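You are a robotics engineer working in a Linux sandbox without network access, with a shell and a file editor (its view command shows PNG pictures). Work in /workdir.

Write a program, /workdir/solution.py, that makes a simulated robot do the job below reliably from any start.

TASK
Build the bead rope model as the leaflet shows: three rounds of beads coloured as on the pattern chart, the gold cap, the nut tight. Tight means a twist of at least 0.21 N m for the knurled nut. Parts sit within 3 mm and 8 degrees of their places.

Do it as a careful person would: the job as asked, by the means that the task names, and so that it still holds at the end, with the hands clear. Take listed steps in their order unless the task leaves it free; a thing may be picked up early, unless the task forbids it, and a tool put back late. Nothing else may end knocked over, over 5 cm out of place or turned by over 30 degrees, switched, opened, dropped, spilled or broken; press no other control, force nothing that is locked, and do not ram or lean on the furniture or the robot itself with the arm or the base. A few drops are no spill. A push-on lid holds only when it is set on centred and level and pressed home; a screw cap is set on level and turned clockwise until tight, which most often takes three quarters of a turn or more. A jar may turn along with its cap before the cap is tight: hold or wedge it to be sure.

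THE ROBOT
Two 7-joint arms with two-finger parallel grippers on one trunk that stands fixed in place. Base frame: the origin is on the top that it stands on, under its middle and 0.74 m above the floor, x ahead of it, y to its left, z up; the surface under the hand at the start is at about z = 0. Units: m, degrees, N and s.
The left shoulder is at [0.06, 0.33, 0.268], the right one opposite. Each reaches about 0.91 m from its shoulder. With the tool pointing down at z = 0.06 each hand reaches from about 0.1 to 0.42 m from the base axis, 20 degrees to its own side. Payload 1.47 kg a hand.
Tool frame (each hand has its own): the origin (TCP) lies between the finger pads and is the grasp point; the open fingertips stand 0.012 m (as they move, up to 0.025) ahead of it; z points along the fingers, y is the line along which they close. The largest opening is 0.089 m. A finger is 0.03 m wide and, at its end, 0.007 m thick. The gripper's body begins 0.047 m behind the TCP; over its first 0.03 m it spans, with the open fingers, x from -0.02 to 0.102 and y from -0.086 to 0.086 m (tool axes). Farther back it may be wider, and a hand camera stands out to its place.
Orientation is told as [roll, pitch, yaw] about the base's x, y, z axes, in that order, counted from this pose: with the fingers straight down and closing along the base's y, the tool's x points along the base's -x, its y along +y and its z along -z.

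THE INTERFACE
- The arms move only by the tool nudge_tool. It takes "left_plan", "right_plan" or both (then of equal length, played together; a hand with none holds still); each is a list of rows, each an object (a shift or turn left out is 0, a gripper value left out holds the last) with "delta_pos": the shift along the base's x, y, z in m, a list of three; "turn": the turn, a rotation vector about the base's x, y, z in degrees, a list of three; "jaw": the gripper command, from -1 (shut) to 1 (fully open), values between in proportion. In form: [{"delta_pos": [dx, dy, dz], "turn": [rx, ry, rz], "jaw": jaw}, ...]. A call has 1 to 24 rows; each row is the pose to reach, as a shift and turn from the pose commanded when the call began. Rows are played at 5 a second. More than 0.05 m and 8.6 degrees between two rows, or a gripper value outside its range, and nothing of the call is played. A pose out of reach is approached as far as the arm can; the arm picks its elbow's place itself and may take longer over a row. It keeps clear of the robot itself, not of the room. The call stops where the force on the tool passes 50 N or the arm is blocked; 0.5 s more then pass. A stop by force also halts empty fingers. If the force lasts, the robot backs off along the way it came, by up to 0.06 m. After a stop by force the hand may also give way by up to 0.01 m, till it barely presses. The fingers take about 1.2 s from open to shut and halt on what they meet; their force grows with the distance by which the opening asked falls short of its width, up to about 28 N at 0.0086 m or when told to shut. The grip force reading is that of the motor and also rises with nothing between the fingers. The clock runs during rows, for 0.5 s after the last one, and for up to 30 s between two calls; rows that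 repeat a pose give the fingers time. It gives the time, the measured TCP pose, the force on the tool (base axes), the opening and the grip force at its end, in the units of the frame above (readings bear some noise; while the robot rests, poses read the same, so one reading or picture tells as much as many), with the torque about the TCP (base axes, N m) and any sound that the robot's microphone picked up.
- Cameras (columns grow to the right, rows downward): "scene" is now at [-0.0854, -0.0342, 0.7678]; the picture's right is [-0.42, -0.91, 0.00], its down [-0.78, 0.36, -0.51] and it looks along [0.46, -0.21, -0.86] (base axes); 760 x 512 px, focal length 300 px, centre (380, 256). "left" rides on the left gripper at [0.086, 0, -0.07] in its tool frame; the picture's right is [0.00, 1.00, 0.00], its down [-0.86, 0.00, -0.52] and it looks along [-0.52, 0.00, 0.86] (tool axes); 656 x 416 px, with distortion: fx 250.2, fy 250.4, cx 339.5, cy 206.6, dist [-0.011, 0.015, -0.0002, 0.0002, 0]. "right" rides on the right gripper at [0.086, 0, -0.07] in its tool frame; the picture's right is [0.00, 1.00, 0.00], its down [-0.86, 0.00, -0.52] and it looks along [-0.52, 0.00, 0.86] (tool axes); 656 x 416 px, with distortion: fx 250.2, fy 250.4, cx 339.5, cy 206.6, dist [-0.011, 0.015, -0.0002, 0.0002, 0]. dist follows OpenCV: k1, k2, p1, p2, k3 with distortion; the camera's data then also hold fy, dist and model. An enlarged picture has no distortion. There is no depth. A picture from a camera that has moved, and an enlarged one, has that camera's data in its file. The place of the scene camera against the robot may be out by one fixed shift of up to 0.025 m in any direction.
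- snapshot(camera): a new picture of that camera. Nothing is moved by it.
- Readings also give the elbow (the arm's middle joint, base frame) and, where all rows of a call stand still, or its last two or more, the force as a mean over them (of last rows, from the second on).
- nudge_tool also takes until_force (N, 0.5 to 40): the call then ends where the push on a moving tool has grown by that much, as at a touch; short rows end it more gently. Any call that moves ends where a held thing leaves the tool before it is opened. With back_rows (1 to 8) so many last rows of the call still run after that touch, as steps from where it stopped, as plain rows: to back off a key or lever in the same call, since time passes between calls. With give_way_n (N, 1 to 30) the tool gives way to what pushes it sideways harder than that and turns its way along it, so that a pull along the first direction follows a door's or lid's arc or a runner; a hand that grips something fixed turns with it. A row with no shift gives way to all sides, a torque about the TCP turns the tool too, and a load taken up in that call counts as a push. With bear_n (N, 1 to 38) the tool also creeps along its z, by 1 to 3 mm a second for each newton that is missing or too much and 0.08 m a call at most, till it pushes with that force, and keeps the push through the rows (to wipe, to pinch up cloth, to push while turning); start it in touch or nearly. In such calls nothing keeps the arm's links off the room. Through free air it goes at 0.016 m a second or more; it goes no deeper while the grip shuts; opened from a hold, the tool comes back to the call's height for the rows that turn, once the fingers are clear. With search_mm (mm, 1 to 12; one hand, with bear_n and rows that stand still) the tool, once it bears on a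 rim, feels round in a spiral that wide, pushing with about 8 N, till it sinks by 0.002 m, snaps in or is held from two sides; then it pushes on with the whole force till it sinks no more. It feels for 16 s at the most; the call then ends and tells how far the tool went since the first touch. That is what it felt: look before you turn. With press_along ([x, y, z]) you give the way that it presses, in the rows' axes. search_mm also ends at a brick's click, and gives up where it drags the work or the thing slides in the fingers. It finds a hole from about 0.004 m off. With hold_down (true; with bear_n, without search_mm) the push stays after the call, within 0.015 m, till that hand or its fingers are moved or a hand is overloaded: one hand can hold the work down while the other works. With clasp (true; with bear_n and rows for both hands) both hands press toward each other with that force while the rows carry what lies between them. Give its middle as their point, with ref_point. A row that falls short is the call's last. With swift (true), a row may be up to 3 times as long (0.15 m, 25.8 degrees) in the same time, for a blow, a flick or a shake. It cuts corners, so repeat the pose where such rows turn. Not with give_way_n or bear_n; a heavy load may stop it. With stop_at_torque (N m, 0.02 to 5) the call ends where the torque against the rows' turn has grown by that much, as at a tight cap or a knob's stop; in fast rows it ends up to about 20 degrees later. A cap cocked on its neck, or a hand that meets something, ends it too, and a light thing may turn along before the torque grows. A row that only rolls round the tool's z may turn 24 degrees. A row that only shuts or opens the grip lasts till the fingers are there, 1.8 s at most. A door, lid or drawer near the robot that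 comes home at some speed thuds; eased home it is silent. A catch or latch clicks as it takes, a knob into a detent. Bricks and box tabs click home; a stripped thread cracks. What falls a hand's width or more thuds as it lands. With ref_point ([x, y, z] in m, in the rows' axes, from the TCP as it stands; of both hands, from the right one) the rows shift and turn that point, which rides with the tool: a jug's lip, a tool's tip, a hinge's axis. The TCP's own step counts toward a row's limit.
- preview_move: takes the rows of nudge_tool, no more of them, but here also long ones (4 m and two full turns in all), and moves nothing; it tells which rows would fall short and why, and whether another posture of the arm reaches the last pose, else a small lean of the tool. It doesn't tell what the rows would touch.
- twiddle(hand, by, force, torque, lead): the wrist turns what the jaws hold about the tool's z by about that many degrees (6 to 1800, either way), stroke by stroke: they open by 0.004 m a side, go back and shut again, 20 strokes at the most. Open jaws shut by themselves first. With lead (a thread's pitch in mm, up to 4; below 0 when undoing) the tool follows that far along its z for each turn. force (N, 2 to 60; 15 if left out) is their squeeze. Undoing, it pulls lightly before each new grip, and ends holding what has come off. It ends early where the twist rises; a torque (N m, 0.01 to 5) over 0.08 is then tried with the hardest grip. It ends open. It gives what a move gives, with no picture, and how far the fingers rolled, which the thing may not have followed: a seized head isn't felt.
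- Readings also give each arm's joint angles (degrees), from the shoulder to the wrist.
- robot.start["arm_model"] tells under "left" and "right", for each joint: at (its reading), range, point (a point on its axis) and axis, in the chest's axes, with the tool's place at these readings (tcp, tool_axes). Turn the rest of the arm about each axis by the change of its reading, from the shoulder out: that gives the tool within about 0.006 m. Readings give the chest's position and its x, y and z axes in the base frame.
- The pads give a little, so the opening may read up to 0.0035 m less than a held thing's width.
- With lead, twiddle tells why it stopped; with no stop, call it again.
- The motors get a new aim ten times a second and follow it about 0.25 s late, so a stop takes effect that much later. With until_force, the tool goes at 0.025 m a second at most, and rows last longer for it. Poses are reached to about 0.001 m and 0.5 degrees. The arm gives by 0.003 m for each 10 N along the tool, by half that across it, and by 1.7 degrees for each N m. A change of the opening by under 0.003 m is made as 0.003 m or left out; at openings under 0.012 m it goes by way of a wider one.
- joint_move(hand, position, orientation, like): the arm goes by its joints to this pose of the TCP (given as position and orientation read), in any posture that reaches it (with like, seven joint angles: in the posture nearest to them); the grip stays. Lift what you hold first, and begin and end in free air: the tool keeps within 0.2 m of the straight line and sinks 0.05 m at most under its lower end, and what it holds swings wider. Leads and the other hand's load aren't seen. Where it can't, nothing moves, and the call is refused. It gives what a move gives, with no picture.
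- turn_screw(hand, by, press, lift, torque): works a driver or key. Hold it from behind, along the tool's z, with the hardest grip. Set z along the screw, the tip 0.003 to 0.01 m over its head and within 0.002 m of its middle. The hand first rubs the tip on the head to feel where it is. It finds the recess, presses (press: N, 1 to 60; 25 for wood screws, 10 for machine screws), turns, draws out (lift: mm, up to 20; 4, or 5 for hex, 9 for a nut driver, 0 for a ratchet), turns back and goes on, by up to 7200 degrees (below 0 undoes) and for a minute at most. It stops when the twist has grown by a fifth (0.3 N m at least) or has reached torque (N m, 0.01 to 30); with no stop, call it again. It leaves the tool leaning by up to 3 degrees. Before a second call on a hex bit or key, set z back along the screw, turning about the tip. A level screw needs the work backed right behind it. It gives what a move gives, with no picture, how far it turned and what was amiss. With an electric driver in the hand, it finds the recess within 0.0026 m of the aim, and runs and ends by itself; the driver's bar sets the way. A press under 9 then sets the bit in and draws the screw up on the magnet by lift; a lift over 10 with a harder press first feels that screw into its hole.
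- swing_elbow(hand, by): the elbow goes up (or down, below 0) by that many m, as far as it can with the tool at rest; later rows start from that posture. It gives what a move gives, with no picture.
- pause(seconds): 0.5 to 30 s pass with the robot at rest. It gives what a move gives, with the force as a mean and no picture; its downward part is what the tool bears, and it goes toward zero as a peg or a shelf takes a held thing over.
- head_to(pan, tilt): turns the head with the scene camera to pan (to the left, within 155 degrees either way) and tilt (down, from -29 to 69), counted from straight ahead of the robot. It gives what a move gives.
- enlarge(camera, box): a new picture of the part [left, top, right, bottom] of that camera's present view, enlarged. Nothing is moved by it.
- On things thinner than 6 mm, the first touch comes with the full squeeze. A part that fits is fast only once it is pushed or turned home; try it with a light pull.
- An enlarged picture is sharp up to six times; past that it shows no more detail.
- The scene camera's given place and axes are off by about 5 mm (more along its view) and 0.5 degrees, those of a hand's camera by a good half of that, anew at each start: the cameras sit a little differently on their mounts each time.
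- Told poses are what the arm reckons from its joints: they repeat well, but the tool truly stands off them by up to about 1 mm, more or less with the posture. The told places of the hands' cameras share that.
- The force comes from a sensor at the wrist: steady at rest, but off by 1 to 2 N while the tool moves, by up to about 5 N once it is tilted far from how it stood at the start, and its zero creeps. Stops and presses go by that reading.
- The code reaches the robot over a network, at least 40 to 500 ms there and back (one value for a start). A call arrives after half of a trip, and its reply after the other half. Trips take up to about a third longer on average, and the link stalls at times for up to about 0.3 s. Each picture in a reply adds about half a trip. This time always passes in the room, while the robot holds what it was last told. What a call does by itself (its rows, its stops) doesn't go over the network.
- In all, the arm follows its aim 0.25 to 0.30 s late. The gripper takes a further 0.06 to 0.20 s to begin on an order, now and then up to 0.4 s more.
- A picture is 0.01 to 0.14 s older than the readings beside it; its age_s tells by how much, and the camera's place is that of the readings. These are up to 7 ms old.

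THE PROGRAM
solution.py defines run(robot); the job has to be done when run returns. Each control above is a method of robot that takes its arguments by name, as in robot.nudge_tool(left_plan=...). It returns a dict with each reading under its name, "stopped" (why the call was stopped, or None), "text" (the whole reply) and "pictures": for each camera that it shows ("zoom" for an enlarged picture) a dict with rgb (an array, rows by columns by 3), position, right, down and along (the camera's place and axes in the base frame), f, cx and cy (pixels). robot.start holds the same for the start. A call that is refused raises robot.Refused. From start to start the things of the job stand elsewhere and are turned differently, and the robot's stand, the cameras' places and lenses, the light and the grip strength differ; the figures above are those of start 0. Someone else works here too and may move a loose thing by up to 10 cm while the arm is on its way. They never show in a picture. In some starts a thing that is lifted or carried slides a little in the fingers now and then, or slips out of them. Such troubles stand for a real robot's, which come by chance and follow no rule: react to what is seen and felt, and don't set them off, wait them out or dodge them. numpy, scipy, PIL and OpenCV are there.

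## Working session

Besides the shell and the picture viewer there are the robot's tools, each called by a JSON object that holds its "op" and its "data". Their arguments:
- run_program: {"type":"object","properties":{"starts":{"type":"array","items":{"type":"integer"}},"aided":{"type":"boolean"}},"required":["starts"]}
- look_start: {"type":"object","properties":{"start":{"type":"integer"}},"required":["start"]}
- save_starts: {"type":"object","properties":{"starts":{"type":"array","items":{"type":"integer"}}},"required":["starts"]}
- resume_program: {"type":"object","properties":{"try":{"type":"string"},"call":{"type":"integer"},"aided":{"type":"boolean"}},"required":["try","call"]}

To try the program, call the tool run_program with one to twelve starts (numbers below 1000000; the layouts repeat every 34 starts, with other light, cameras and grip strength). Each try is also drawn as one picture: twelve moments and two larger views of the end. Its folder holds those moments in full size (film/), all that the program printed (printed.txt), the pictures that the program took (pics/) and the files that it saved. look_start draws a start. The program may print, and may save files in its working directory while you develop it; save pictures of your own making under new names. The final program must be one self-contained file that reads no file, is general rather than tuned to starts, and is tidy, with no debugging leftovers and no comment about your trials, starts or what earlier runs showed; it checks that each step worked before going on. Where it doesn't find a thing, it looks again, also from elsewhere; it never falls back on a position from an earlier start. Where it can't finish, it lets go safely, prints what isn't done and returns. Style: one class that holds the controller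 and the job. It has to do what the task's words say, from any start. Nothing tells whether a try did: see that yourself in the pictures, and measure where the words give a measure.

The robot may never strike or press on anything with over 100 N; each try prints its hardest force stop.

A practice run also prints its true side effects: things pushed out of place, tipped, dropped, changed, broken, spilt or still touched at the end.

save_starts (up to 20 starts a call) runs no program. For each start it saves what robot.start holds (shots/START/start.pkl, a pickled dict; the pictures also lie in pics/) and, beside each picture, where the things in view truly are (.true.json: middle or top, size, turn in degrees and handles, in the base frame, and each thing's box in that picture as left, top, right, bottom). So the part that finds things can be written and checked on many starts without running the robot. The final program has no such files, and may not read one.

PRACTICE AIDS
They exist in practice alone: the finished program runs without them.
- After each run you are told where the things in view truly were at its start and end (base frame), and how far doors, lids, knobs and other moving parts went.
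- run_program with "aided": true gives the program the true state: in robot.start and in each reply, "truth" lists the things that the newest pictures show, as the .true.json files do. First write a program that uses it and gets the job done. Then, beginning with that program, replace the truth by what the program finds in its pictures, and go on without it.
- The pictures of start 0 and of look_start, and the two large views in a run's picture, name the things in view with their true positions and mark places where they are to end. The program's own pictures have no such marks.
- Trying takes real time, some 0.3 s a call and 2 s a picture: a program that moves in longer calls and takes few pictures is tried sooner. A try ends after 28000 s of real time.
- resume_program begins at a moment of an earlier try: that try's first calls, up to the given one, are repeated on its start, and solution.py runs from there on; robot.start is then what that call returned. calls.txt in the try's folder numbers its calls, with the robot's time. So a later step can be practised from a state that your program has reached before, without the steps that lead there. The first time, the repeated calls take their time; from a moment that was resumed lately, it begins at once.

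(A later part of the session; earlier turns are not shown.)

{"op": "run_program", "data": {"starts": [41,70,73,74,76,77], "aided": true}}

```text
start 41: the program ran to its end; ended at 729 s after 503 calls; force stops 0; side effects: rm knob is still touched; picture: runs/032_start41/film.png
truly, at the start (base frame, m): pin stand middle [0.459, -0.252, 0.068], turned -46.0 degrees; pink model bead middle [0.442, -0.48, 0.011], turned -101.0 degrees; yellow model bead middle [0.69, -0.467, 0.011], turned -159.0 degrees; teal model bead middle [0.557, -0.414, 0.011], turned 154.0 degrees; pink model bead middle [0.53, -0.174, 0.011], turned -41.0 degrees; yellow model bead middle [0.244, 0.093, 0.011], turned 116.0 degrees; teal model bead middle [0.651, -0.396, 0.011], turned -69.0 degrees; teal model bead middle [0.491, -0.403, 0.011], turned 73.0 degrees; pink model bead middle [0.592, -0.202, 0.011], turned 81.0 degrees; yellow model bead middle [0.273, 0.031, 0.011], turned 110.0 degrees; teal model bead middle [0.374, -0.189, 0.011], turned -60.0 degrees; pink model bead middle [0.222, -0.295, 0.011], turned 112.0 degrees; yellow model bead middle [0.287, -0.225, 0.011], turned 108.0 degrees; yellow model bead middle [0.53, -0.346, 0.011], turned -51.0 degrees; teal model bead middle [0.356, -0.354, 0.011], turned -127.0 degrees; pink model bead middle [0.579, -0.299, 0.011], turned 108.0 degrees
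truly, at the end (base frame, m): pin stand middle [0.459, -0.252, 0.068], turned -46.0 degrees; pink model bead middle [0.442, -0.48, 0.011], turned -101.0 degrees; yellow model bead middle [0.69, -0.467, 0.011], turned -159.0 degrees; teal model bead middle [0.557, -0.414, 0.011], turned 154.0 degrees; pink model bead middle [0.53, -0.174, 0.011], turned -41.0 degrees; yellow model bead middle [0.244, 0.093, 0.011], turned 116.0 degrees; teal model bead middle [0.651, -0.396, 0.011], turned -69.0 degrees; teal model bead middle [0.491, -0.403, 0.011], turned 73.0 degrees; pink model bead middle [0.592, -0.202, 0.011], turned 81.0 degrees; yellow model bead middle [0.273, 0.031, 0.011], turned 110.0 degrees; teal model bead middle [0.374, -0.189, 0.011], turned -60.0 degrees; pink model bead middle [0.222, -0.295, 0.011], turned 112.0 degrees; yellow model bead middle [0.287, -0.225, 0.011], turned 108.0 degrees; yellow model bead middle [0.53, -0.346, 0.011], turned -51.0 degrees; teal model bead middle [0.356, -0.354, 0.011], turned -127.0 degrees; pink model bead middle [0.579, -0.299, 0.011], turned 108.0 degrees
Trying RESULT 0 True [133.7] 30
Trying RESULT 1 True [133.3] 49
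Trying RESULT 2 True [133.5] 48
Trying RESULT 3 True [134.0] 163
Trying RESULT 4 True [134.2] 121

start 70: the program ran to its end; ended at 486 s after 391 calls; force stops 0; side effects: rm knob is still touched; picture: runs/032_start70/film.png
truly, at the start (base frame, m): pin stand middle [0.474, -0.219, 0.068], turned -45.0 degrees; pink model bead middle [0.488, -0.517, 0.011], turned -121.0 degrees; yellow model bead middle [0.388, -0.323, 0.011], turned -57.0 degrees; teal model bead middle [0.419, -0.438, 0.011], turned -37.0 degrees; pink model bead middle [0.393, -0.015, 0.011], turned -81.0 degrees; yellow model bead middle [0.281, -0.3, 0.011], turned 170.0 degrees; teal model bead middle [0.544, -0.319, 0.011], turned -128.0 degrees; teal model bead middle [0.546, -0.531, 0.011], turned 61.0 degrees; pink model bead middle [0.594, -0.176, 0.011], turned -72.0 degrees; yellow model bead middle [0.203, -0.046, 0.011], turned 107.0 degrees; teal model bead middle [0.312, -0.158, 0.011], turned 137.0 degrees; pink model bead middle [0.434, -0.061, 0.011], turned 76.0 degrees; yellow model bead middle [0.584, -0.352, 0.011], turned 162.0 degrees; yellow model bead middle [0.633, -0.28, 0.011], turned 97.0 degrees; teal model bead middle [0.566, -0.266, 0.011], turned 140.0 degrees; pink model bead middle [0.552, -0.444, 0.011], turned -151.0 degrees
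truly, at the end (base frame, m): pin stand middle [0.474, -0.219, 0.068], turned -45.0 degrees; pink model bead middle [0.488, -0.517, 0.011], turned -121.0 degrees; yellow model bead middle [0.387, -0.324, 0.011], turned -57.0 degrees; teal model bead middle [0.419, -0.438, 0.011], turned -37.0 degrees; pink model bead middle [0.393, -0.015, 0.011], turned -81.0 degrees; yellow model bead middle [0.281, -0.3, 0.011], turned 170.0 degrees; teal model bead middle [0.544, -0.319, 0.011], turned -128.0 degrees; teal model bead middle [0.546, -0.531, 0.011], turned 61.0 degrees; pink model bead middle [0.594, -0.176, 0.011], turned -72.0 degrees; yellow model bead middle [0.203, -0.046, 0.011], turned 107.0 degrees; teal model bead middle [0.312, -0.158, 0.011], turned 137.0 degrees; pink model bead middle [0.434, -0.061, 0.011], turned 76.0 degrees; yellow model bead middle [0.584, -0.352, 0.011], turned 162.0 degrees; yellow model bead middle [0.633, -0.28, 0.011], turned 97.0 degrees; teal model bead middle [0.566, -0.266, 0.011], turned 140.0 degrees; pink model bead middle [0.552, -0.444, 0.011], turned -151.0 degrees
Trying RESULT 0 True [134.0] 31
Trying RESULT 1 True [133.5] 77
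Trying RESULT 2 True [133.9] 46
Trying RESULT 3 True [134.4] 98
Trying RESULT 4 True [133.7] 49

start 73: the program ran to its end; ended at 862 s after 709 calls; force stops 0; side effects: rm knob on the floor; picture: runs/032_start73/film.png
truly, at the start (base frame, m): pin stand middle [0.488, -0.264, 0.068], turned -62.0 degrees; pink model bead middle [0.46, -0.496, 0.011], turned 138.0 degrees; yellow model bead middle [0.673, -0.536, 0.011], turned 163.0 degrees; teal model bead middle [0.655, -0.301, 0.011], turned -53.0 degrees; pink model bead middle [0.419, -0.127, 0.011], turned 28.0 degrees; yellow model bead middle [0.296, -0.218, 0.011], turned 141.0 degrees; teal model bead middle [0.55, -0.398, 0.011], turned 14.0 degrees; teal model bead middle [0.602, -0.482, 0.011], turned 51.0 degrees; pink model bead middle [0.385, -0.363, 0.011], turned 89.0 degrees; yellow model bead middle [0.148, 0.085, 0.011], turned 7.0 degrees; teal model bead middle [0.259, 0.096, 0.011], turned 135.0 degrees; pink model bead middle [0.309, -0.424, 0.011], turned -103.0 degrees; yellow model bead middle [0.522, -0.471, 0.011], turned -80.0 degrees; yellow model bead middle [0.608, -0.35, 0.011], turned 65.0 degrees; teal model bead middle [0.303, -0.297, 0.011], turned 55.0 degrees; pink model bead middle [0.338, -0.102, 0.011], turned -63.0 degrees
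truly, at the end (base frame, m): pin stand middle [0.488, -0.264, 0.068], turned -62.0 degrees; pink model bead middle [0.46, -0.496, 0.011], turned 138.0 degrees; yellow model bead middle [0.673, -0.536, 0.011], turned 163.0 degrees; teal model bead middle [0.655, -0.301, 0.011], turned -53.0 degrees; pink model bead middle [0.419, -0.127, 0.011], turned 28.0 degrees; yellow model bead middle [0.296, -0.218, 0.011], turned 141.0 degrees; teal model bead middle [0.55, -0.398, 0.011], turned 14.0 degrees; teal model bead middle [0.602, -0.482, 0.011], turned 51.0 degrees; pink model bead middle [0.385, -0.363, 0.011], turned 89.0 degrees; yellow model bead middle [0.148, 0.085, 0.011], turned 7.0 degrees; teal model bead middle [0.259, 0.096, 0.011], turned 135.0 degrees; pink model bead middle [0.309, -0.424, 0.011], turned -103.0 degrees; yellow model bead middle [0.522, -0.471, 0.011], turned -80.0 degrees; yellow model bead middle [0.608, -0.35, 0.011], turned 65.0 degrees; teal model bead middle [0.303, -0.297, 0.011], turned 55.0 degrees; pink model bead middle [0.338, -0.102, 0.011], turned -63.0 degrees
Trying RESULT 0 True [133.6] 26
Trying again: no nut part was found within reach
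Trying again: no nut part was found within reach
Trying again: no nut part was found within reach
Trying again: no nut part was found within reach
Trying again: no nut part was found within reach
Trying RESULT 1 False [] 628

start 74: the program ran to its end; ended at 551 s after 415 calls; force stops 0; side effects: rm knob is still touched; picture: runs/032_start74/film.png
truly, at the start (base frame, m): pin stand middle [0.457, -0.196, 0.068], turned 137.0 degrees; pink model bead middle [0.382, -0.462, 0.011], turned 142.0 degrees; yellow model bead middle [0.563, -0.28, 0.011], turned 28.0 degrees; teal model bead middle [0.52, -0.342, 0.011], turned -92.0 degrees; pink model bead middle [0.243, -0.051, 0.011], turned 49.0 degrees; yellow model bead middle [0.291, -0.102, 0.011], turned -86.0 degrees; teal model bead middle [0.733, -0.421, 0.011], turned 26.0 degrees; teal model bead middle [0.596, -0.449, 0.011], turned -137.0 degrees; pink model bead middle [0.638, -0.331, 0.011], turned 161.0 degrees; yellow model bead middle [0.325, -0.175, 0.011], turned -134.0 degrees; teal model bead middle [0.256, -0.145, 0.011], turned -122.0 degrees; pink model bead middle [0.105, -0.11, 0.011], turned -119.0 degrees; yellow model bead middle [0.422, -0.344, 0.011], turned 107.0 degrees; yellow model bead middle [0.516, -0.454, 0.011], turned -117.0 degrees; teal model bead middle [0.602, -0.241, 0.011], turned 166.0 degrees; pink model bead middle [0.691, -0.47, 0.011], turned 52.0 degrees
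truly, at the end (base frame, m): pin stand middle [0.457, -0.196, 0.068], turned 137.0 degrees; pink model bead middle [0.382, -0.462, 0.011], turned 142.0 degrees; yellow model bead middle [0.563, -0.28, 0.011], turned 28.0 degrees; teal model bead middle [0.52, -0.342, 0.011], turned -92.0 degrees; pink model bead middle [0.243, -0.051, 0.011], turned 49.0 degrees; yellow model bead middle [0.291, -0.102, 0.011], turned -86.0 degrees; teal model bead middle [0.733, -0.421, 0.011], turned 26.0 degrees; teal model bead middle [0.596, -0.449, 0.011], turned -137.0 degrees; pink model bead middle [0.638, -0.331, 0.011], turned 161.0 degrees; yellow model bead middle [0.32, -0.161, 0.011], turned -119.0 degrees; teal model bead middle [0.256, -0.145, 0.011], turned -122.0 degrees; pink model bead middle [0.105, -0.11, 0.011], turned -119.0 degrees; yellow model bead middle [0.428, -0.341, 0.011], turned 105.0 degrees; yellow model bead middle [0.516, -0.454, 0.011], turned -117.0 degrees; teal model bead middle [0.602, -0.241, 0.011], turned 166.0 degrees; pink model bead middle [0.691, -0.47, 0.011], turned 52.0 degrees
Trying RESULT 0 True [133.9] 26
Trying RESULT 1 True [134.5] 105
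Trying RESULT 2 True [134.0] 44
Trying RESULT 3 True [134.3] 58
Trying RESULT 4 True [133.8] 92

start 76: the program ran to its end; ended at 540 s after 407 calls; force stops 0; side effects: rm knob is still touched; picture: runs/032_start76/film.png
truly, at the start (base frame, m): pin stand middle [0.522, -0.187, 0.068], turned -128.0 degrees; pink model bead middle [0.827, -0.347, 0.011], turned 50.0 degrees; yellow model bead middle [0.605, -0.596, 0.011], turned 117.0 degrees; teal model bead middle [0.712, -0.398, 0.011], turned -97.0 degrees; pink model bead middle [0.25, -0.326, 0.011], turned 47.0 degrees; yellow model bead middle [0.165, -0.02, 0.011], turned 31.0 degrees; teal model bead middle [0.677, -0.321, 0.011], turned 136.0 degrees; teal model bead middle [0.743, -0.348, 0.011], turned 136.0 degrees; pink model bead middle [0.348, -0.387, 0.011], turned -68.0 degrees; yellow model bead middle [0.192, -0.1, 0.011], turned -53.0 degrees; teal model bead middle [0.492, -0.384, 0.011], turned 18.0 degrees; pink model bead middle [0.418, -0.32, 0.011], turned -135.0 degrees; yellow model bead middle [0.678, -0.59, 0.011], turned 108.0 degrees; yellow model bead middle [0.676, -0.448, 0.011], turned 105.0 degrees; teal model bead middle [0.271, -0.17, 0.011], turned -120.0 degrees; pink model bead middle [0.414, -0.006, 0.011], turned 102.0 degrees
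truly, at the end (base frame, m): pin stand middle [0.522, -0.187, 0.068], turned -128.0 degrees; pink model bead middle [0.827, -0.347, 0.011], turned 50.0 degrees; yellow model bead middle [0.605, -0.596, 0.011], turned 117.0 degrees; teal model bead middle [0.712, -0.398, 0.011], turned -97.0 degrees; pink model bead middle [0.252, -0.329, 0.011], turned 46.0 degrees; yellow model bead middle [0.165, -0.02, 0.011], turned 31.0 degrees; teal model bead middle [0.677, -0.321, 0.011], turned 136.0 degrees; teal model bead middle [0.743, -0.348, 0.011], turned 136.0 degrees; pink model bead middle [0.348, -0.387, 0.011], turned -68.0 degrees; yellow model bead middle [0.192, -0.1, 0.011], turned -53.0 degrees; teal model bead middle [0.492, -0.384, 0.011], turned 18.0 degrees; pink model bead middle [0.418, -0.32, 0.011], turned -135.0 degrees; yellow model bead middle [0.678, -0.59, 0.011], turned 108.0 degrees; yellow model bead middle [0.676, -0.448, 0.011], turned 105.0 degrees; teal model bead middle [0.232, -0.204, 0.011], turned -132.0 degrees; pink model bead middle [0.414, -0.006, 0.011], turned 102.0 degrees
Trying RESULT 0 True [134.6] 30
Trying RESULT 1 True [134.0] 33
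Trying RESULT 2 True [133.7] 142
Trying RESULT 3 True [134.7] 82
Trying RESULT 4 True [133.8] 33

start 77: the program ran to its end; ended at 171 s after 116 calls; force stops 0; side effects: none; picture: runs/032_start77/film.png
truly, at the start (base frame, m): pin stand middle [0.474, -0.219, 0.068], turned -45.0 degrees; pink model bead middle [0.561, -0.328, 0.011], turned -49.0 degrees; yellow model bead middle [0.338, -0.259, 0.011], turned 21.0 degrees; teal model bead middle [0.541, -0.64, 0.011], turned -15.0 degrees; pink model bead middle [0.121, -0.112, 0.011], turned -1.0 degrees; yellow model bead middle [0.341, -0.391, 0.011], turned 11.0 degrees; teal model bead middle [0.629, -0.409, 0.011], turned -138.0 degrees; teal model bead middle [0.591, -0.182, 0.011], turned 132.0 degrees; pink model bead middle [0.492, -0.606, 0.011], turned -66.0 degrees; yellow model bead middle [0.213, -0.213, 0.011], turned 71.0 degrees; teal model bead middle [0.396, -0.311, 0.011], turned 5.0 degrees; pink model bead middle [0.328, -0.194, 0.011], turned 53.0 degrees; yellow model bead middle [0.738, -0.438, 0.011], turned -113.0 degrees; yellow model bead middle [0.526, -0.413, 0.011], turned -77.0 degrees; teal model bead middle [0.182, -0.093, 0.011], turned 83.0 degrees; pink model bead middle [0.516, -0.477, 0.011], turned -121.0 degrees
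truly, at the end (base frame, m): pin stand middle [0.474, -0.219, 0.068], turned -45.0 degrees; pink model bead middle [0.561, -0.328, 0.011], turned -49.0 degrees; yellow model bead middle [0.338, -0.259, 0.011], turned 21.0 degrees; teal model bead middle [0.541, -0.64, 0.011], turned -15.0 degrees; pink model bead middle [0.121, -0.112, 0.011], turned -1.0 degrees; yellow model bead middle [0.341, -0.391, 0.011], turned 11.0 degrees; teal model bead middle [0.629, -0.409, 0.011], turned -138.0 degrees; teal model bead middle [0.591, -0.182, 0.011], turned 132.0 degrees; pink model bead middle [0.492, -0.606, 0.011], turned -66.0 degrees; yellow model bead middle [0.213, -0.213, 0.011], turned 71.0 degrees; teal model bead middle [0.396, -0.311, 0.011], turned 5.0 degrees; pink model bead middle [0.328, -0.194, 0.011], turned 53.0 degrees; yellow model bead middle [0.738, -0.438, 0.011], turned -113.0 degrees; yellow model bead middle [0.526, -0.413, 0.011], turned -77.0 degrees; teal model bead middle [0.182, -0.093, 0.011], turned 83.0 degrees; pink model bead middle [0.516, -0.477, 0.011], turned -121.0 degrees
Trying RESULT 0 True [133.3] 29
Trying RESULT 1 True [134.2] 31
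Trying CRASH Traceback (most recent call last):
  File "solution.py", line 1153, in follow
    self.move(way, **options)
    ~~~~~~~~~^^^^^^^^^^^^^^^^
  File "solution.py", line 1144, in move
    self.must(not self.has_lost(), "a part slipped out of the fingers")
    ~~~~~~~~~^^^^^^^^^^^^^^^^^^^^^^^^^^^^^^^^^^^^^^^^^^^^^^^^^^^^^^^^^^
  File "solution.py", line 1136, in must
    raise RuntimeError(trouble)
RuntimeError: a part slipped out of the fingers
```

```bash
cd /workdir; ls; cat mk.sh; wc -l parts/*; ls runs | tail -20
```

```text
ba.pkl
ba.py
ba2.py
e5.npy
ed.py
ld.py
lib.py
m1.py
m2.py
m3.py
m4.py
m5.py
m6.py
m7.py
mk.sh
mkres.py
mont.py
nl.py
nl2.py
off.py
parts
parts_019
parts_021
parts_024
parts_030
pics
runs
sh.py
shots
slips.py
solution.py
start0
survey.pkl
t1.py
t10.py
t11.py
t12.py
t13.pkl
t13.py
t14.py
t15.py
t16.py
t17.py
t18.py
t19.py
t1b.py
t2.py
t20.py
t21.py
t22.py
t23.py
t24.pkl
t24.py
t25.py
t26.py
t27.py
t28.py
t29.py
t3.py
t30.py
t31.py
t32.py
t33.py
t34.py
t35.py
t36.py
t37.py
t38.py
t39.py
t4.py
t40.py
t41.py
t42.py
t43.py
t44.py
t45.pkl
t45.py
t46.py
t47.py
t48.py
t5.py
t6.py
t7.py
t8.py
t9.py
tr.py
v
#!/bin/bash
cd /workdir
if [ "$1" = final ]; then cat parts/[0-8]*.py > solution.py; else cat parts/[0-8]*.py parts/90_dev.py parts/${1:-91_run.py} > solution.py; fi
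python3 -m pyflakes solution.py 2>/dev/null; python3 -c "import ast;ast.parse(open('solution.py').read())"; wc -l solution.py
    87 parts/00_head.py
   279 parts/10_motion.py
   298 parts/20_vision.py
   266 parts/25_fit.py
   199 parts/30_map.py
   479 parts/40_job.py
    53 parts/90_dev.py
    37 parts/91_run.py
    27 parts/92_ba.py
    60 parts/93_drop.py
    24 parts/94_exp.py
    57 parts/95_nut.py
  1866 total
030_start47
030_start48
030_start49
030_start50
030_start52
030_start53
031_start37
031_start41
031_start52
031_start53
031_start68
031_start69
031_start70
031_start72
032_start41
032_start70
032_start73
032_start74
032_start76
032_start77
```

```bash
cd /workdir; cat parts/00_head.py parts/10_motion.py
```

```text
"""Builds the bead rope model: three rounds of beads as on the chart, the gold cap and the nut.

The right hand does the work and is guided by its own camera. A pose is [x, y, z, yaw, pitch] of
the TCP (m, degrees); a positive pitch raises the hand's camera side.
"""
from functools import partial
from itertools import product
from types import SimpleNamespace

import cv2
import numpy as np
from scipy.optimize import least_squares, minimize
from scipy.spatial import ConvexHull
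from scipy.spatial.transform import Rotation

UP = np.array([0.0, 0.0, 1.0])
FINGERS_DOWN = np.diag([-1.0, 1.0, -1.0])

# The arms. A twist is the hand's yaw counted from its bearing as seen from the shoulder.
TWISTS = np.arange(20.0, 331.0, 10.0)
SHOULDER_HEIGHT, WRIST_BACK, WRIST_RANGE = 0.268, 0.247, (0.215, 0.70)
HOME, HOME_ANGLES = (0.52, -0.33, 0.36), [0, -3, 0, 99, 0, 85]
LEFT_PARKED = np.array([0.27, 0.17, 0.55, 20.0, 0.0])
LOOKOUTS = [(0.42, -0.27, 0.36), (0.28, -0.12, 0.36), (0.45, -0.48, 0.36)]
TRAVEL_HEIGHTS, FREE_RADIUS = (0.19, 0.24, 0.30, 0.36), 0.55
HOVER = np.array([0, 0, 0.06, 0, 0])
GRIP_OPENING, SPARE_OPENING, WIDEST_OPENING = 0.01, 0.015, 0.089

# The stand: a wooden disc with six pins round a rod. Shapes are solids of revolution, as (radius, height) pairs.
STAND_SHAPE = [(0.0677, 0.012), (0.0677, 0.02), (0.057, 0.028)]
STAND_RADIUS, STAND_FLOOR = 0.068, 0.026
PIN_RING, PIN_RADIUS, PIN_TOP = 0.033, 0.0025, 0.102
ROD_RADIUS, ROD_TOP = 0.003, 0.135
CAP_SEAT, NUT_SEAT, VIEW_HEIGHT = 0.092, 0.127, 0.2

# The nut: the hand's height and twist on it, the push (N) that keeps the stand from turning along, and torques (N m)
# that exceed the 0.21 asked for by the sensor's noise and by a good margin.
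NUT_GRIP, NUT_TWIST, NUT_PRESS = 0.149, 310, 8
TIGHT_TORQUE, AMPLE_TORQUE = 0.225, 0.26

# The parts. A part's middle lies on its axis, at the height `middle` over its foot; it is gripped there, where it is
# `width` wide, with the fingertips `depth` lower. Its rings are the circles that show as edges on its top.
BEAD = SimpleNamespace(radius=0.0144, height=0.022, middle=0.011, width=0.0288, depth=0.0065,
                       shape=[(0.0144 - 0.0042 * abs(t) ** 2.7, 0.011 * (t + 1)) for t in np.linspace(-1, 1, 11)],
                       rings=[(0.0102, 0.0222), (0.0049, 0.0222)])
CAP = SimpleNamespace(radius=0.0405, height=0.035, middle=0.029, width=0.022, depth=0.006,
                      shape=[(0.0403, 0.001), (0.0405, 0.007), (0.038, 0.0158)],
                      rings=[(0.0379, 0.0158), (0.01, 0.0351), (0.0038, 0.0351)])
NUT = SimpleNamespace(radius=0.0153, height=0.026, middle=0.011, width=0.0306, depth=0.007,
                      shape=[(0.01, 0), (0.01465, 0.005), (0.015, 0.0161), (0.012, 0.0236), (0.006, 0.0258)], rings=[])
NUT_TILTS = (0, 52, 90, 122, 160, 180)
COLOURS = ("pink", "yellow", "teal")
PARTS = dict(dict.fromkeys(COLOURS, BEAD), cap=CAP, nut=NUT)
HUES = {"pink": (-45, 0), "yellow": (31, 68), "teal": (160, 205), "wood": (8, 30)}
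BLOB_HEIGHT = 0.012

# The two leaning boards. Marks are (across, up, half width, half height, brightness) of their drawings.
BOARD_LEAN, BOARD_HEIGHT, BOARD_DEPTH = np.radians(60), 0.30, 0.2
CHART_DOTS = np.array([[(0.0275 + 0.0303 * np.cos(k * np.pi / 3), 0.0536 + 0.0923 * row + 0.0303 * np.sin(k * np.pi / 3))
                        for k in range(6)] for row in range(3)])
BOARDS = {
    "chart": (0.17, [(u, v, 0.014, 0.014, 0.25) for u, v in CHART_DOTS.reshape(-1, 2)]
              + [(-0.055, v, 0.008, 0.015, 0.4) for v in CHART_DOTS[:, 0, 1] + 0.012]),
    "leaflet": (0.42, [(-0.153, 0.183, 0.043, 0.031, 0.15), (-0.051, 0.19, 0.043, 0.037, 0.4),
                       (0.052, 0.195, 0.04, 0.042, 0.4), (0.153, 0.197, 0.038, 0.044, 0.4),
                       (-0.152, 0.062, 0.036, 0.045, 0.4), (-0.051, 0.074, 0.018, 0.018, 0.15),
                       (-0.051, 0.015, 0.045, 0.03, 0.5), (0.052, 0.066, 0.044, 0.046, 0.15),
                       (0.154, 0.071, 0.046, 0.046, 0.15)]),
}


class BeadRope:
    """The controller and the job."""

    def __init__(self, robot):
        self.robot, self.state = robot, dict(robot.start)
        self.arm = robot.start["arm_model"]["right"]
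        self.shoulders = {hand: np.array(robot.start["arm_model"][hand]["point"][0][:2]) for hand in ("left", "right")}
        self.lenses = {hand: self.lens_of(robot.start["pictures"][hand], hand) for hand in ("left", "right")}
        self.mount = {hand: np.zeros(6) for hand in ("left", "right")}
        self.white, self.calibrated, self.stand_sure = {}, False, False
        self.boards, self.stand, self.things, self.visited = {}, None, [], []
        self.lookouts, self.not_found = list(LOOKOUTS), 0
        self.plan, self.filled = None, [0] * 6
        self.capped, self.nut_on, self.snug, self.torques = False, False, False, []
        self.held, self.failed_grips = None, []

    # ------------------------------------------------------------------ moving

    def order(self, control, **arguments):
        reply = getattr(self.robot, control)(**arguments)
        self.state.update(reply)
        return reply

    def tool(self, hand="right"):
        """The measured place and axes of a hand's TCP."""
        turn = Rotation.from_euler("xyz", self.state[hand + "_orientation"], degrees=True)
        return np.array(self.state[hand + "_position"], float), turn.as_matrix() @ FINGERS_DOWN

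    def pose(self, hand="right"):
        _, pitch, yaw = self.state[hand + "_orientation"]
        return np.array([*self.state[hand + "_position"], yaw, pitch])

    def width(self, hand="right"):
        return self.state[hand + "_gripper_width"]

    @staticmethod
    def unit(degrees):
        angle = np.radians(degrees)
        return np.stack([np.cos(angle), np.sin(angle), np.zeros_like(angle)], -1)

    @staticmethod
    def axes_of(poses):
        return Rotation.from_euler("yz", np.asarray(poses)[..., [4, 3]], degrees=True).as_matrix() @ FINGERS_DOWN

    @staticmethod
    def raised(pose, height):
        return np.array([pose[0], pose[1], height, pose[3], pose[4]])

    @staticmethod
    def fingertip(width):
        """How far the fingertips stand ahead of the TCP at this opening."""
        return np.sqrt(0.055 ** 2 - (width / 2 - 0.009) ** 2) - 0.0299

    def bearing(self, place, hand="right"):
        dx, dy = np.moveaxis(np.asarray(place)[..., :2] - self.shoulders[hand], -1, 0)
        return np.degrees(np.arctan2(dy, dx))

    def polar_radius(self, place, hand="right"):
        return np.linalg.norm(place[..., :2] - self.shoulders[hand], axis=-1)

    def polar(self, pose, hand="right"):
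        """A pose as bearing, radius, height, twist and pitch about the shoulder.

        A twist near the wrist's stop is counted on the side on which the wrist now is.
        """
        bearing = self.bearing(pose, hand)
        least = 15 if self.state[hand + "_joint angles"][6] * (1 if hand == "right" else -1) < 0 else -25
        twist = (pose[3] - bearing - least) % 360 + least
        return np.array([bearing, self.polar_radius(pose, hand), pose[2], twist, pose[4]])

    def from_polar(self, polar, hand="right"):
        bearing, radius, height, twist, pitch = polar
        return np.array([*(self.shoulders[hand] + radius * self.unit(bearing)[:2]), height, bearing + twist, pitch])

    def workable(self, poses):
        """Those of the poses that have the wrist within its range, and don't point so far outward that it flips."""
        fingers = self.axes_of(poses)[:, :, 2]
        wrists, outward = poses[:, :3] - WRIST_BACK * fingers, (fingers * self.unit(self.bearing(poses))).sum(1)
        radius, twist = self.polar_radius(wrists), (poses[:, 3] - self.bearing(poses)) % 360
        return poses[(radius > WRIST_RANGE[0]) & (np.hypot(radius, wrists[:, 2] - SHOULDER_HEIGHT) < WRIST_RANGE[1])
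                     & (twist > TWISTS[0] - 5) & (twist < TWISTS[-1] + 5) & (outward < np.clip(radius, 0.35, 0.6))]

    def drawn_in(self, pose):
        """The pose, moved along its bearing and tilted back to where the hand can swing and turn freely."""
        polar = self.polar(pose)
        polar[4] = np.clip(polar[4], -20, 20)
        polar[1] = np.clip(polar[1], 0.27, np.sqrt(WRIST_RANGE[1] ** 2 - (pose[2] + WRIST_BACK - SHOULDER_HEIGHT) ** 2) - 0.02)
        return self.from_polar(polar)

    def path(self, ways, hand="right", step=0.04, turn=8.0):
        """Poses from the present one through the given ones, on arcs about the shoulder and within the wrist's range."""
        poses, start = [], self.polar(self.pose(hand), hand)
        for way in ways:
            end = self.polar(way, hand)
            bearing, radius, height, twist, pitch = end - start
            length = np.linalg.norm([np.radians(bearing) * max(start[1], end[1]), radius, height])
            count = int(np.ceil(max(length / step, np.hypot(bearing + twist, pitch) / turn, 1)))
            poses += [self.from_polar(polar, hand) for polar in np.linspace(start, end, count + 1)[1:]]
            start = end
        return np.array(poses)

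    def rows(self, poses, hand="right", opening=None):
        place, axes = self.tool(hand)
        turns = Rotation.from_matrix(self.axes_of(poses) @ axes.T).as_rotvec(degrees=True)
        jaw = {} if opening is None else {"jaw": self.jaw(opening)}
        return [{"delta_pos": (pose[:3] - place).tolist(), "turn": turn.tolist(), **jaw} for pose, turn in zip(poses, turns)]

    @staticmethod
    def jaw(opening):
        return float(np.clip(opening / 0.0445 - 1, -1, 1))

    def go(self, *ways, hand="right", opening=None, step=0.04, **options):
        """Moves through the poses; gives the reason why it was stopped, or None."""
        poses = self.path(ways, hand, step)
        for part in np.array_split(poses, int(np.ceil(len(poses) / 22))):
            stopped = self.order("nudge_tool", **{hand + "_plan": self.rows(part, hand, opening)}, **options)["stopped"]
            if stopped:
                return stopped
        return None

    def arm_points(self, angles):
        """The TCP and a point on each of the tool's axes, at these joint angles of the right arm."""
        points = self.arm["tcp"] + 0.2 * np.vstack([np.zeros(3), self.arm["tool_axes"]])
        for point, axis, change in list(zip(self.arm["point"], self.arm["axis"], angles - np.array(self.arm["at"])))[::-1]:
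            points = point + Rotation.from_rotvec(np.multiply(axis, change), degrees=True).apply(points - point)
        return points

    def right_posture(self):
        """With the tool at rest, turns the upper arm back till the elbow is over the line from shoulder to hand."""
        angles = np.array(self.state["right_joint angles"], float)
        place, orientation, wanted = self.state["right_position"], self.state["right_orientation"], self.arm_points(angles)
        if abs(angles[2]) < 18:
            return
        for third in np.linspace(angles[2], 0, int(abs(angles[2]) / 22) + 2)[1:]:
            others = least_squares(lambda rest: (self.arm_points(np.insert(rest, 2, third)) - wanted).ravel(), np.delete(angles, 2))
            angles = np.insert(others.x, 2, third)
            low, high = np.transpose(self.arm["range"])
            if others.cost > 1e-6 or (angles < low).any() or (angles > high).any():
                return
            try:
                self.order("joint_move", hand="right", position=place, orientation=orientation, like=angles.tolist())
            except self.robot.Refused:
                return

    def is_wound_up(self):
        """Tells whether the right arm's wrist has flipped over or its upper arm has turned far aside."""
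        angles = self.state["right_joint angles"]
        return angles[5] < 0 or abs(angles[2]) > 60

    def unwind(self):
        """Brings the right arm back to its plain posture, high over the desk."""
        twist = np.clip(self.polar(self.pose())[3], TWISTS[0], TWISTS[-1])
        self.go(self.drawn_in(self.pose()), self.drawn_in(self.raised(self.pose(), HOME[2])), np.array([*HOME, twist, 0]))
        self.order("joint_move", hand="right", position=list(HOME), orientation=[0, 0, (twist + 180) % 360 - 180],
                   like=[*HOME_ANGLES, 180 - twist])

    def settle(self, pose):
        """Goes to a pose close by, exactly."""
        for _ in range(4):
            stopped = self.go(pose, pose, step=0.01)
            if stopped or np.linalg.norm(self.pose()[:2] - pose[:2]) < 0.00035:
                return stopped
        return None

    def set_opening(self, opening, hand="right"):
        self.order("nudge_tool", **{hand + "_plan": [{"jaw": self.jaw(opening)}] * 2})

    def in_reach(self, ways, hand="right"):
        poses = self.path(ways, hand, step=0.15, turn=35)
        return "every row is in reach" in self.robot.preview_move(**{hand + "_plan": self.rows(poses, hand)})["text"]

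    # ------------------------------------------------------------------ keeping clear

    @classmethod
    def solid(cls, shape, count=60):
        """Points on the circles of a solid of revolution."""
        circle = cls.unit(np.arange(count) * 360 / count)
        return np.concatenate([radius * circle + height * UP for radius, height in shape])

    @staticmethod
    def balls(points, radius):
        points = np.reshape(points, (-1, 3))
        return np.column_stack([points, np.full(len(points), radius)])

    def pin_foot(self, pin):
        """Where a pin stands on the desk's plane; no pin means the centre rod."""
        middle = self.stand * [1, 1, 0]
        return middle if pin is None else middle + PIN_RING * self.unit(self.stand[2] + 60.0 * pin)

    def bead_seat(self, pin, level):
        return self.pin_foot(pin) + UP * (STAND_FLOOR + (level + 0.5) * BEAD.height)

    def stand_balls(self):
        """Balls (x, y, z, radius) that cover the stand and what is on it."""
        middle = self.pin_foot(None)
        balls = [self.balls(middle + self.solid([(0.056, 0.016)], 24), 0.014)]
        for pin, top, radius in [(pin, PIN_TOP, PIN_RADIUS) for pin in range(6)] + [(None, ROD_TOP, ROD_RADIUS)]:
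            balls.append(self.balls(self.pin_foot(pin) + np.arange(top - radius, STAND_FLOOR, -0.004)[:, None] * UP, radius))
        balls.append(self.balls([self.bead_seat(pin, level) for pin in range(6) for level in range(self.filled[pin])],
                                BEAD.radius))
        if self.capped:
            balls.append(self.balls(middle + self.solid([(CAP.radius - 0.008, 0.102)], 18), 0.009))
        if self.nut_on:
            balls.append(self.balls(middle + (NUT_SEAT + NUT.radius) * UP, NUT.radius))
        return np.vstack(balls)

    def robot_balls(self):
        """Balls that cover the right arm's column and the mast: its round foot, the plate over that and its pole."""
        heights = np.arange(0, 0.3, 0.02)[:, None] * UP
        foot = self.solid([(0.047, z) for z in (0.003, 0.018, 0.033)] + [(0.037, z) for z in (0.048, 0.063)], 36)
        plate = list(product(np.linspace(-0.085, 0.065, 16), (-0.018, 0.018), (0.085, 0.097)))
        return np.vstack([self.balls(np.append(self.shoulders["right"], 0) + heights, 0.062),
                          self.balls(foot, 0.003), self.balls(plate, 0.01), self.balls(heights + 0.1 * UP, 0.022)])

    def board_balls(self, name):
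        """Balls that cover a board: its face, closely near the desk, and the two sides of its prop."""
        def face(half, count, heights):
            return self.board_points(self.boards[name], np.array(list(product(np.linspace(-half, half, count), heights))))

        half, back = BOARDS[name][0] / 2, self.unit(self.boards[name][2] + 90)
        sides = face(half - 0.008, 2, np.linspace(0, BOARD_HEIGHT, 12))
        depths = (BOARD_DEPTH - 0.6 * sides[:, 2:]) * np.linspace(0.2, 1, 8)
        return np.vstack([self.balls(face(half, int(half / 0.004), np.arange(0, 0.05, 0.004)), 0.002),
                          self.balls(face(half, int(half / 0.01), np.linspace(0.06, BOARD_HEIGHT, 13)), 0.008),
                          self.balls(sides[:, None] + depths[..., None] * back, 0.008)])

    def room_balls(self):
        """Balls that cover the robot, the boards and, far from the arm, a fence round the part of the desk known to be free."""
        balls = [self.robot_balls()]
        known = [self.shoulders["right"], np.zeros(2)] + [thing.place[:2] for thing in self.things] + self.visited
        if self.stand is not None:
            known += list(self.stand_points()[:, :2])
        for name in self.boards:
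            balls.append(self.board_balls(name))
            known += list(self.board_corners(name)[:, :2])
        corners = (np.array(known)[:, None] + 0.125 * self.unit(np.arange(0, 360, 15.0))[:, :2]).reshape(-1, 2)
        corners = corners[ConvexHull(corners).vertices]
        fence = np.concatenate([np.linspace(a, b, int(np.linalg.norm(b - a) / 0.03) + 1, endpoint=False)
                                for a, b in zip(corners, np.roll(corners, -1, 0))])
        fence = fence[self.polar_radius(fence) > FREE_RADIUS]
        balls += [self.balls(np.column_stack([fence, np.full(len(fence), z)]), 0.04) for z in np.arange(0.02, 0.45, 0.06)]
        return np.vstack(balls)

    def obstacles(self, but=None):
        balls = [self.room_balls()] + ([] if self.stand is None else [self.stand_balls()])
        for thing in self.things:
            foot = thing.place * [1, 1, 0]
            if thing.kind == "cap":
                balls.append(self.balls(foot + self.solid([(CAP.radius - 0.007, 0.007)], 18), 0.008))
            if thing is not but:
                balls.append(self.balls(foot + UP * PARTS[thing.kind].middle, PARTS[thing.kind].width / 2 + 0.001))
        return np.vstack(balls)

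    def clearance(self, poses, opening, balls, load=False):
        """For each pose, the least distance between the hand and the balls."""
        face, tip = opening / 2, self.fingertip(opening)
        boxes = [(-0.016, 0.016, face, face + 0.008 + 0.41 * back, tip - back - 0.005, tip - back)
                 for back in np.arange(0, 0.04, 0.005)]
        boxes += [(-0.019, 0.019, 0.01, face + 0.022, tip - 0.05, tip - 0.04), (-0.02, 0.02, 0.01, face + 0.042, -0.09, tip - 0.05),
                  (-0.02, 0.02, -0.05, 0.05, -0.077, -0.047), (-0.04, 0.04, -0.055, 0.055, -0.17, -0.077),
                  (-0.046, 0.046, -0.046, 0.046, -0.3, -0.17), (0.0, 0.11, -0.02, 0.02, -0.13, -0.055)]
        if load:
            radius = PARTS[self.held.kind].radius
            x, _, z = self.held.middle
            boxes.append((x - radius, x + radius, -radius, radius, z, z + PARTS[self.held.kind].middle))
        low, high = np.array(boxes)[:, ::2], np.array(boxes)[:, 1::2]
        gaps = []
        for pose in poses:
            axes = self.axes_of(pose)
            local = (balls[:, :3] - pose[:3]) @ axes
            near = (np.hypot(local[:, 0], local[:, 1]) < 0.14 + balls[:, 3]) & (local[:, 2] < 0.08 + balls[:, 3])
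            local = local[near, None]
            local[..., 1] = np.abs(local[..., 1])
            outside = np.linalg.norm(np.maximum(np.maximum(low - local, local - high), 0), axis=2)
            gaps.append((outside - balls[near, 3:]).min(initial=0.025))
        return np.array(gaps)

    def route(self, goal, opening):
        """Two raised poses that lead to the goal over everything on the desk, as low as is safe; None if there are none."""
        def gates(pose, height):
            polar = self.polar(self.drawn_in(self.raised(pose, max(height, pose[2]))))
            shifts = [(0, 0), (15, 0), (30, 0)] if polar[0] > 55 else [(0, 0), (5, 0), (0, 0.6 * (polar[1] - 0.35))]
            return [self.from_polar(polar - [aside, inward, 0, 0, 0]) for aside, inward in shifts]

        start, balls, load = self.pose(), self.obstacles(), self.held is not None
        needed = min(0.012, self.clearance(np.array([start, goal]), opening, balls, load).min() - 0.003)
        best, least = None, min(needed, 0.005)
        for height in TRAVEL_HEIGHTS:
            for ways in product(gates(start, height), gates(goal, height)):
                gap = self.clearance(self.path([*ways, goal], step=0.02), opening, balls, load).min()
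                if gap > needed:
                    return ways
                if gap > least:
                    best, least = ways, gap
        return best
```

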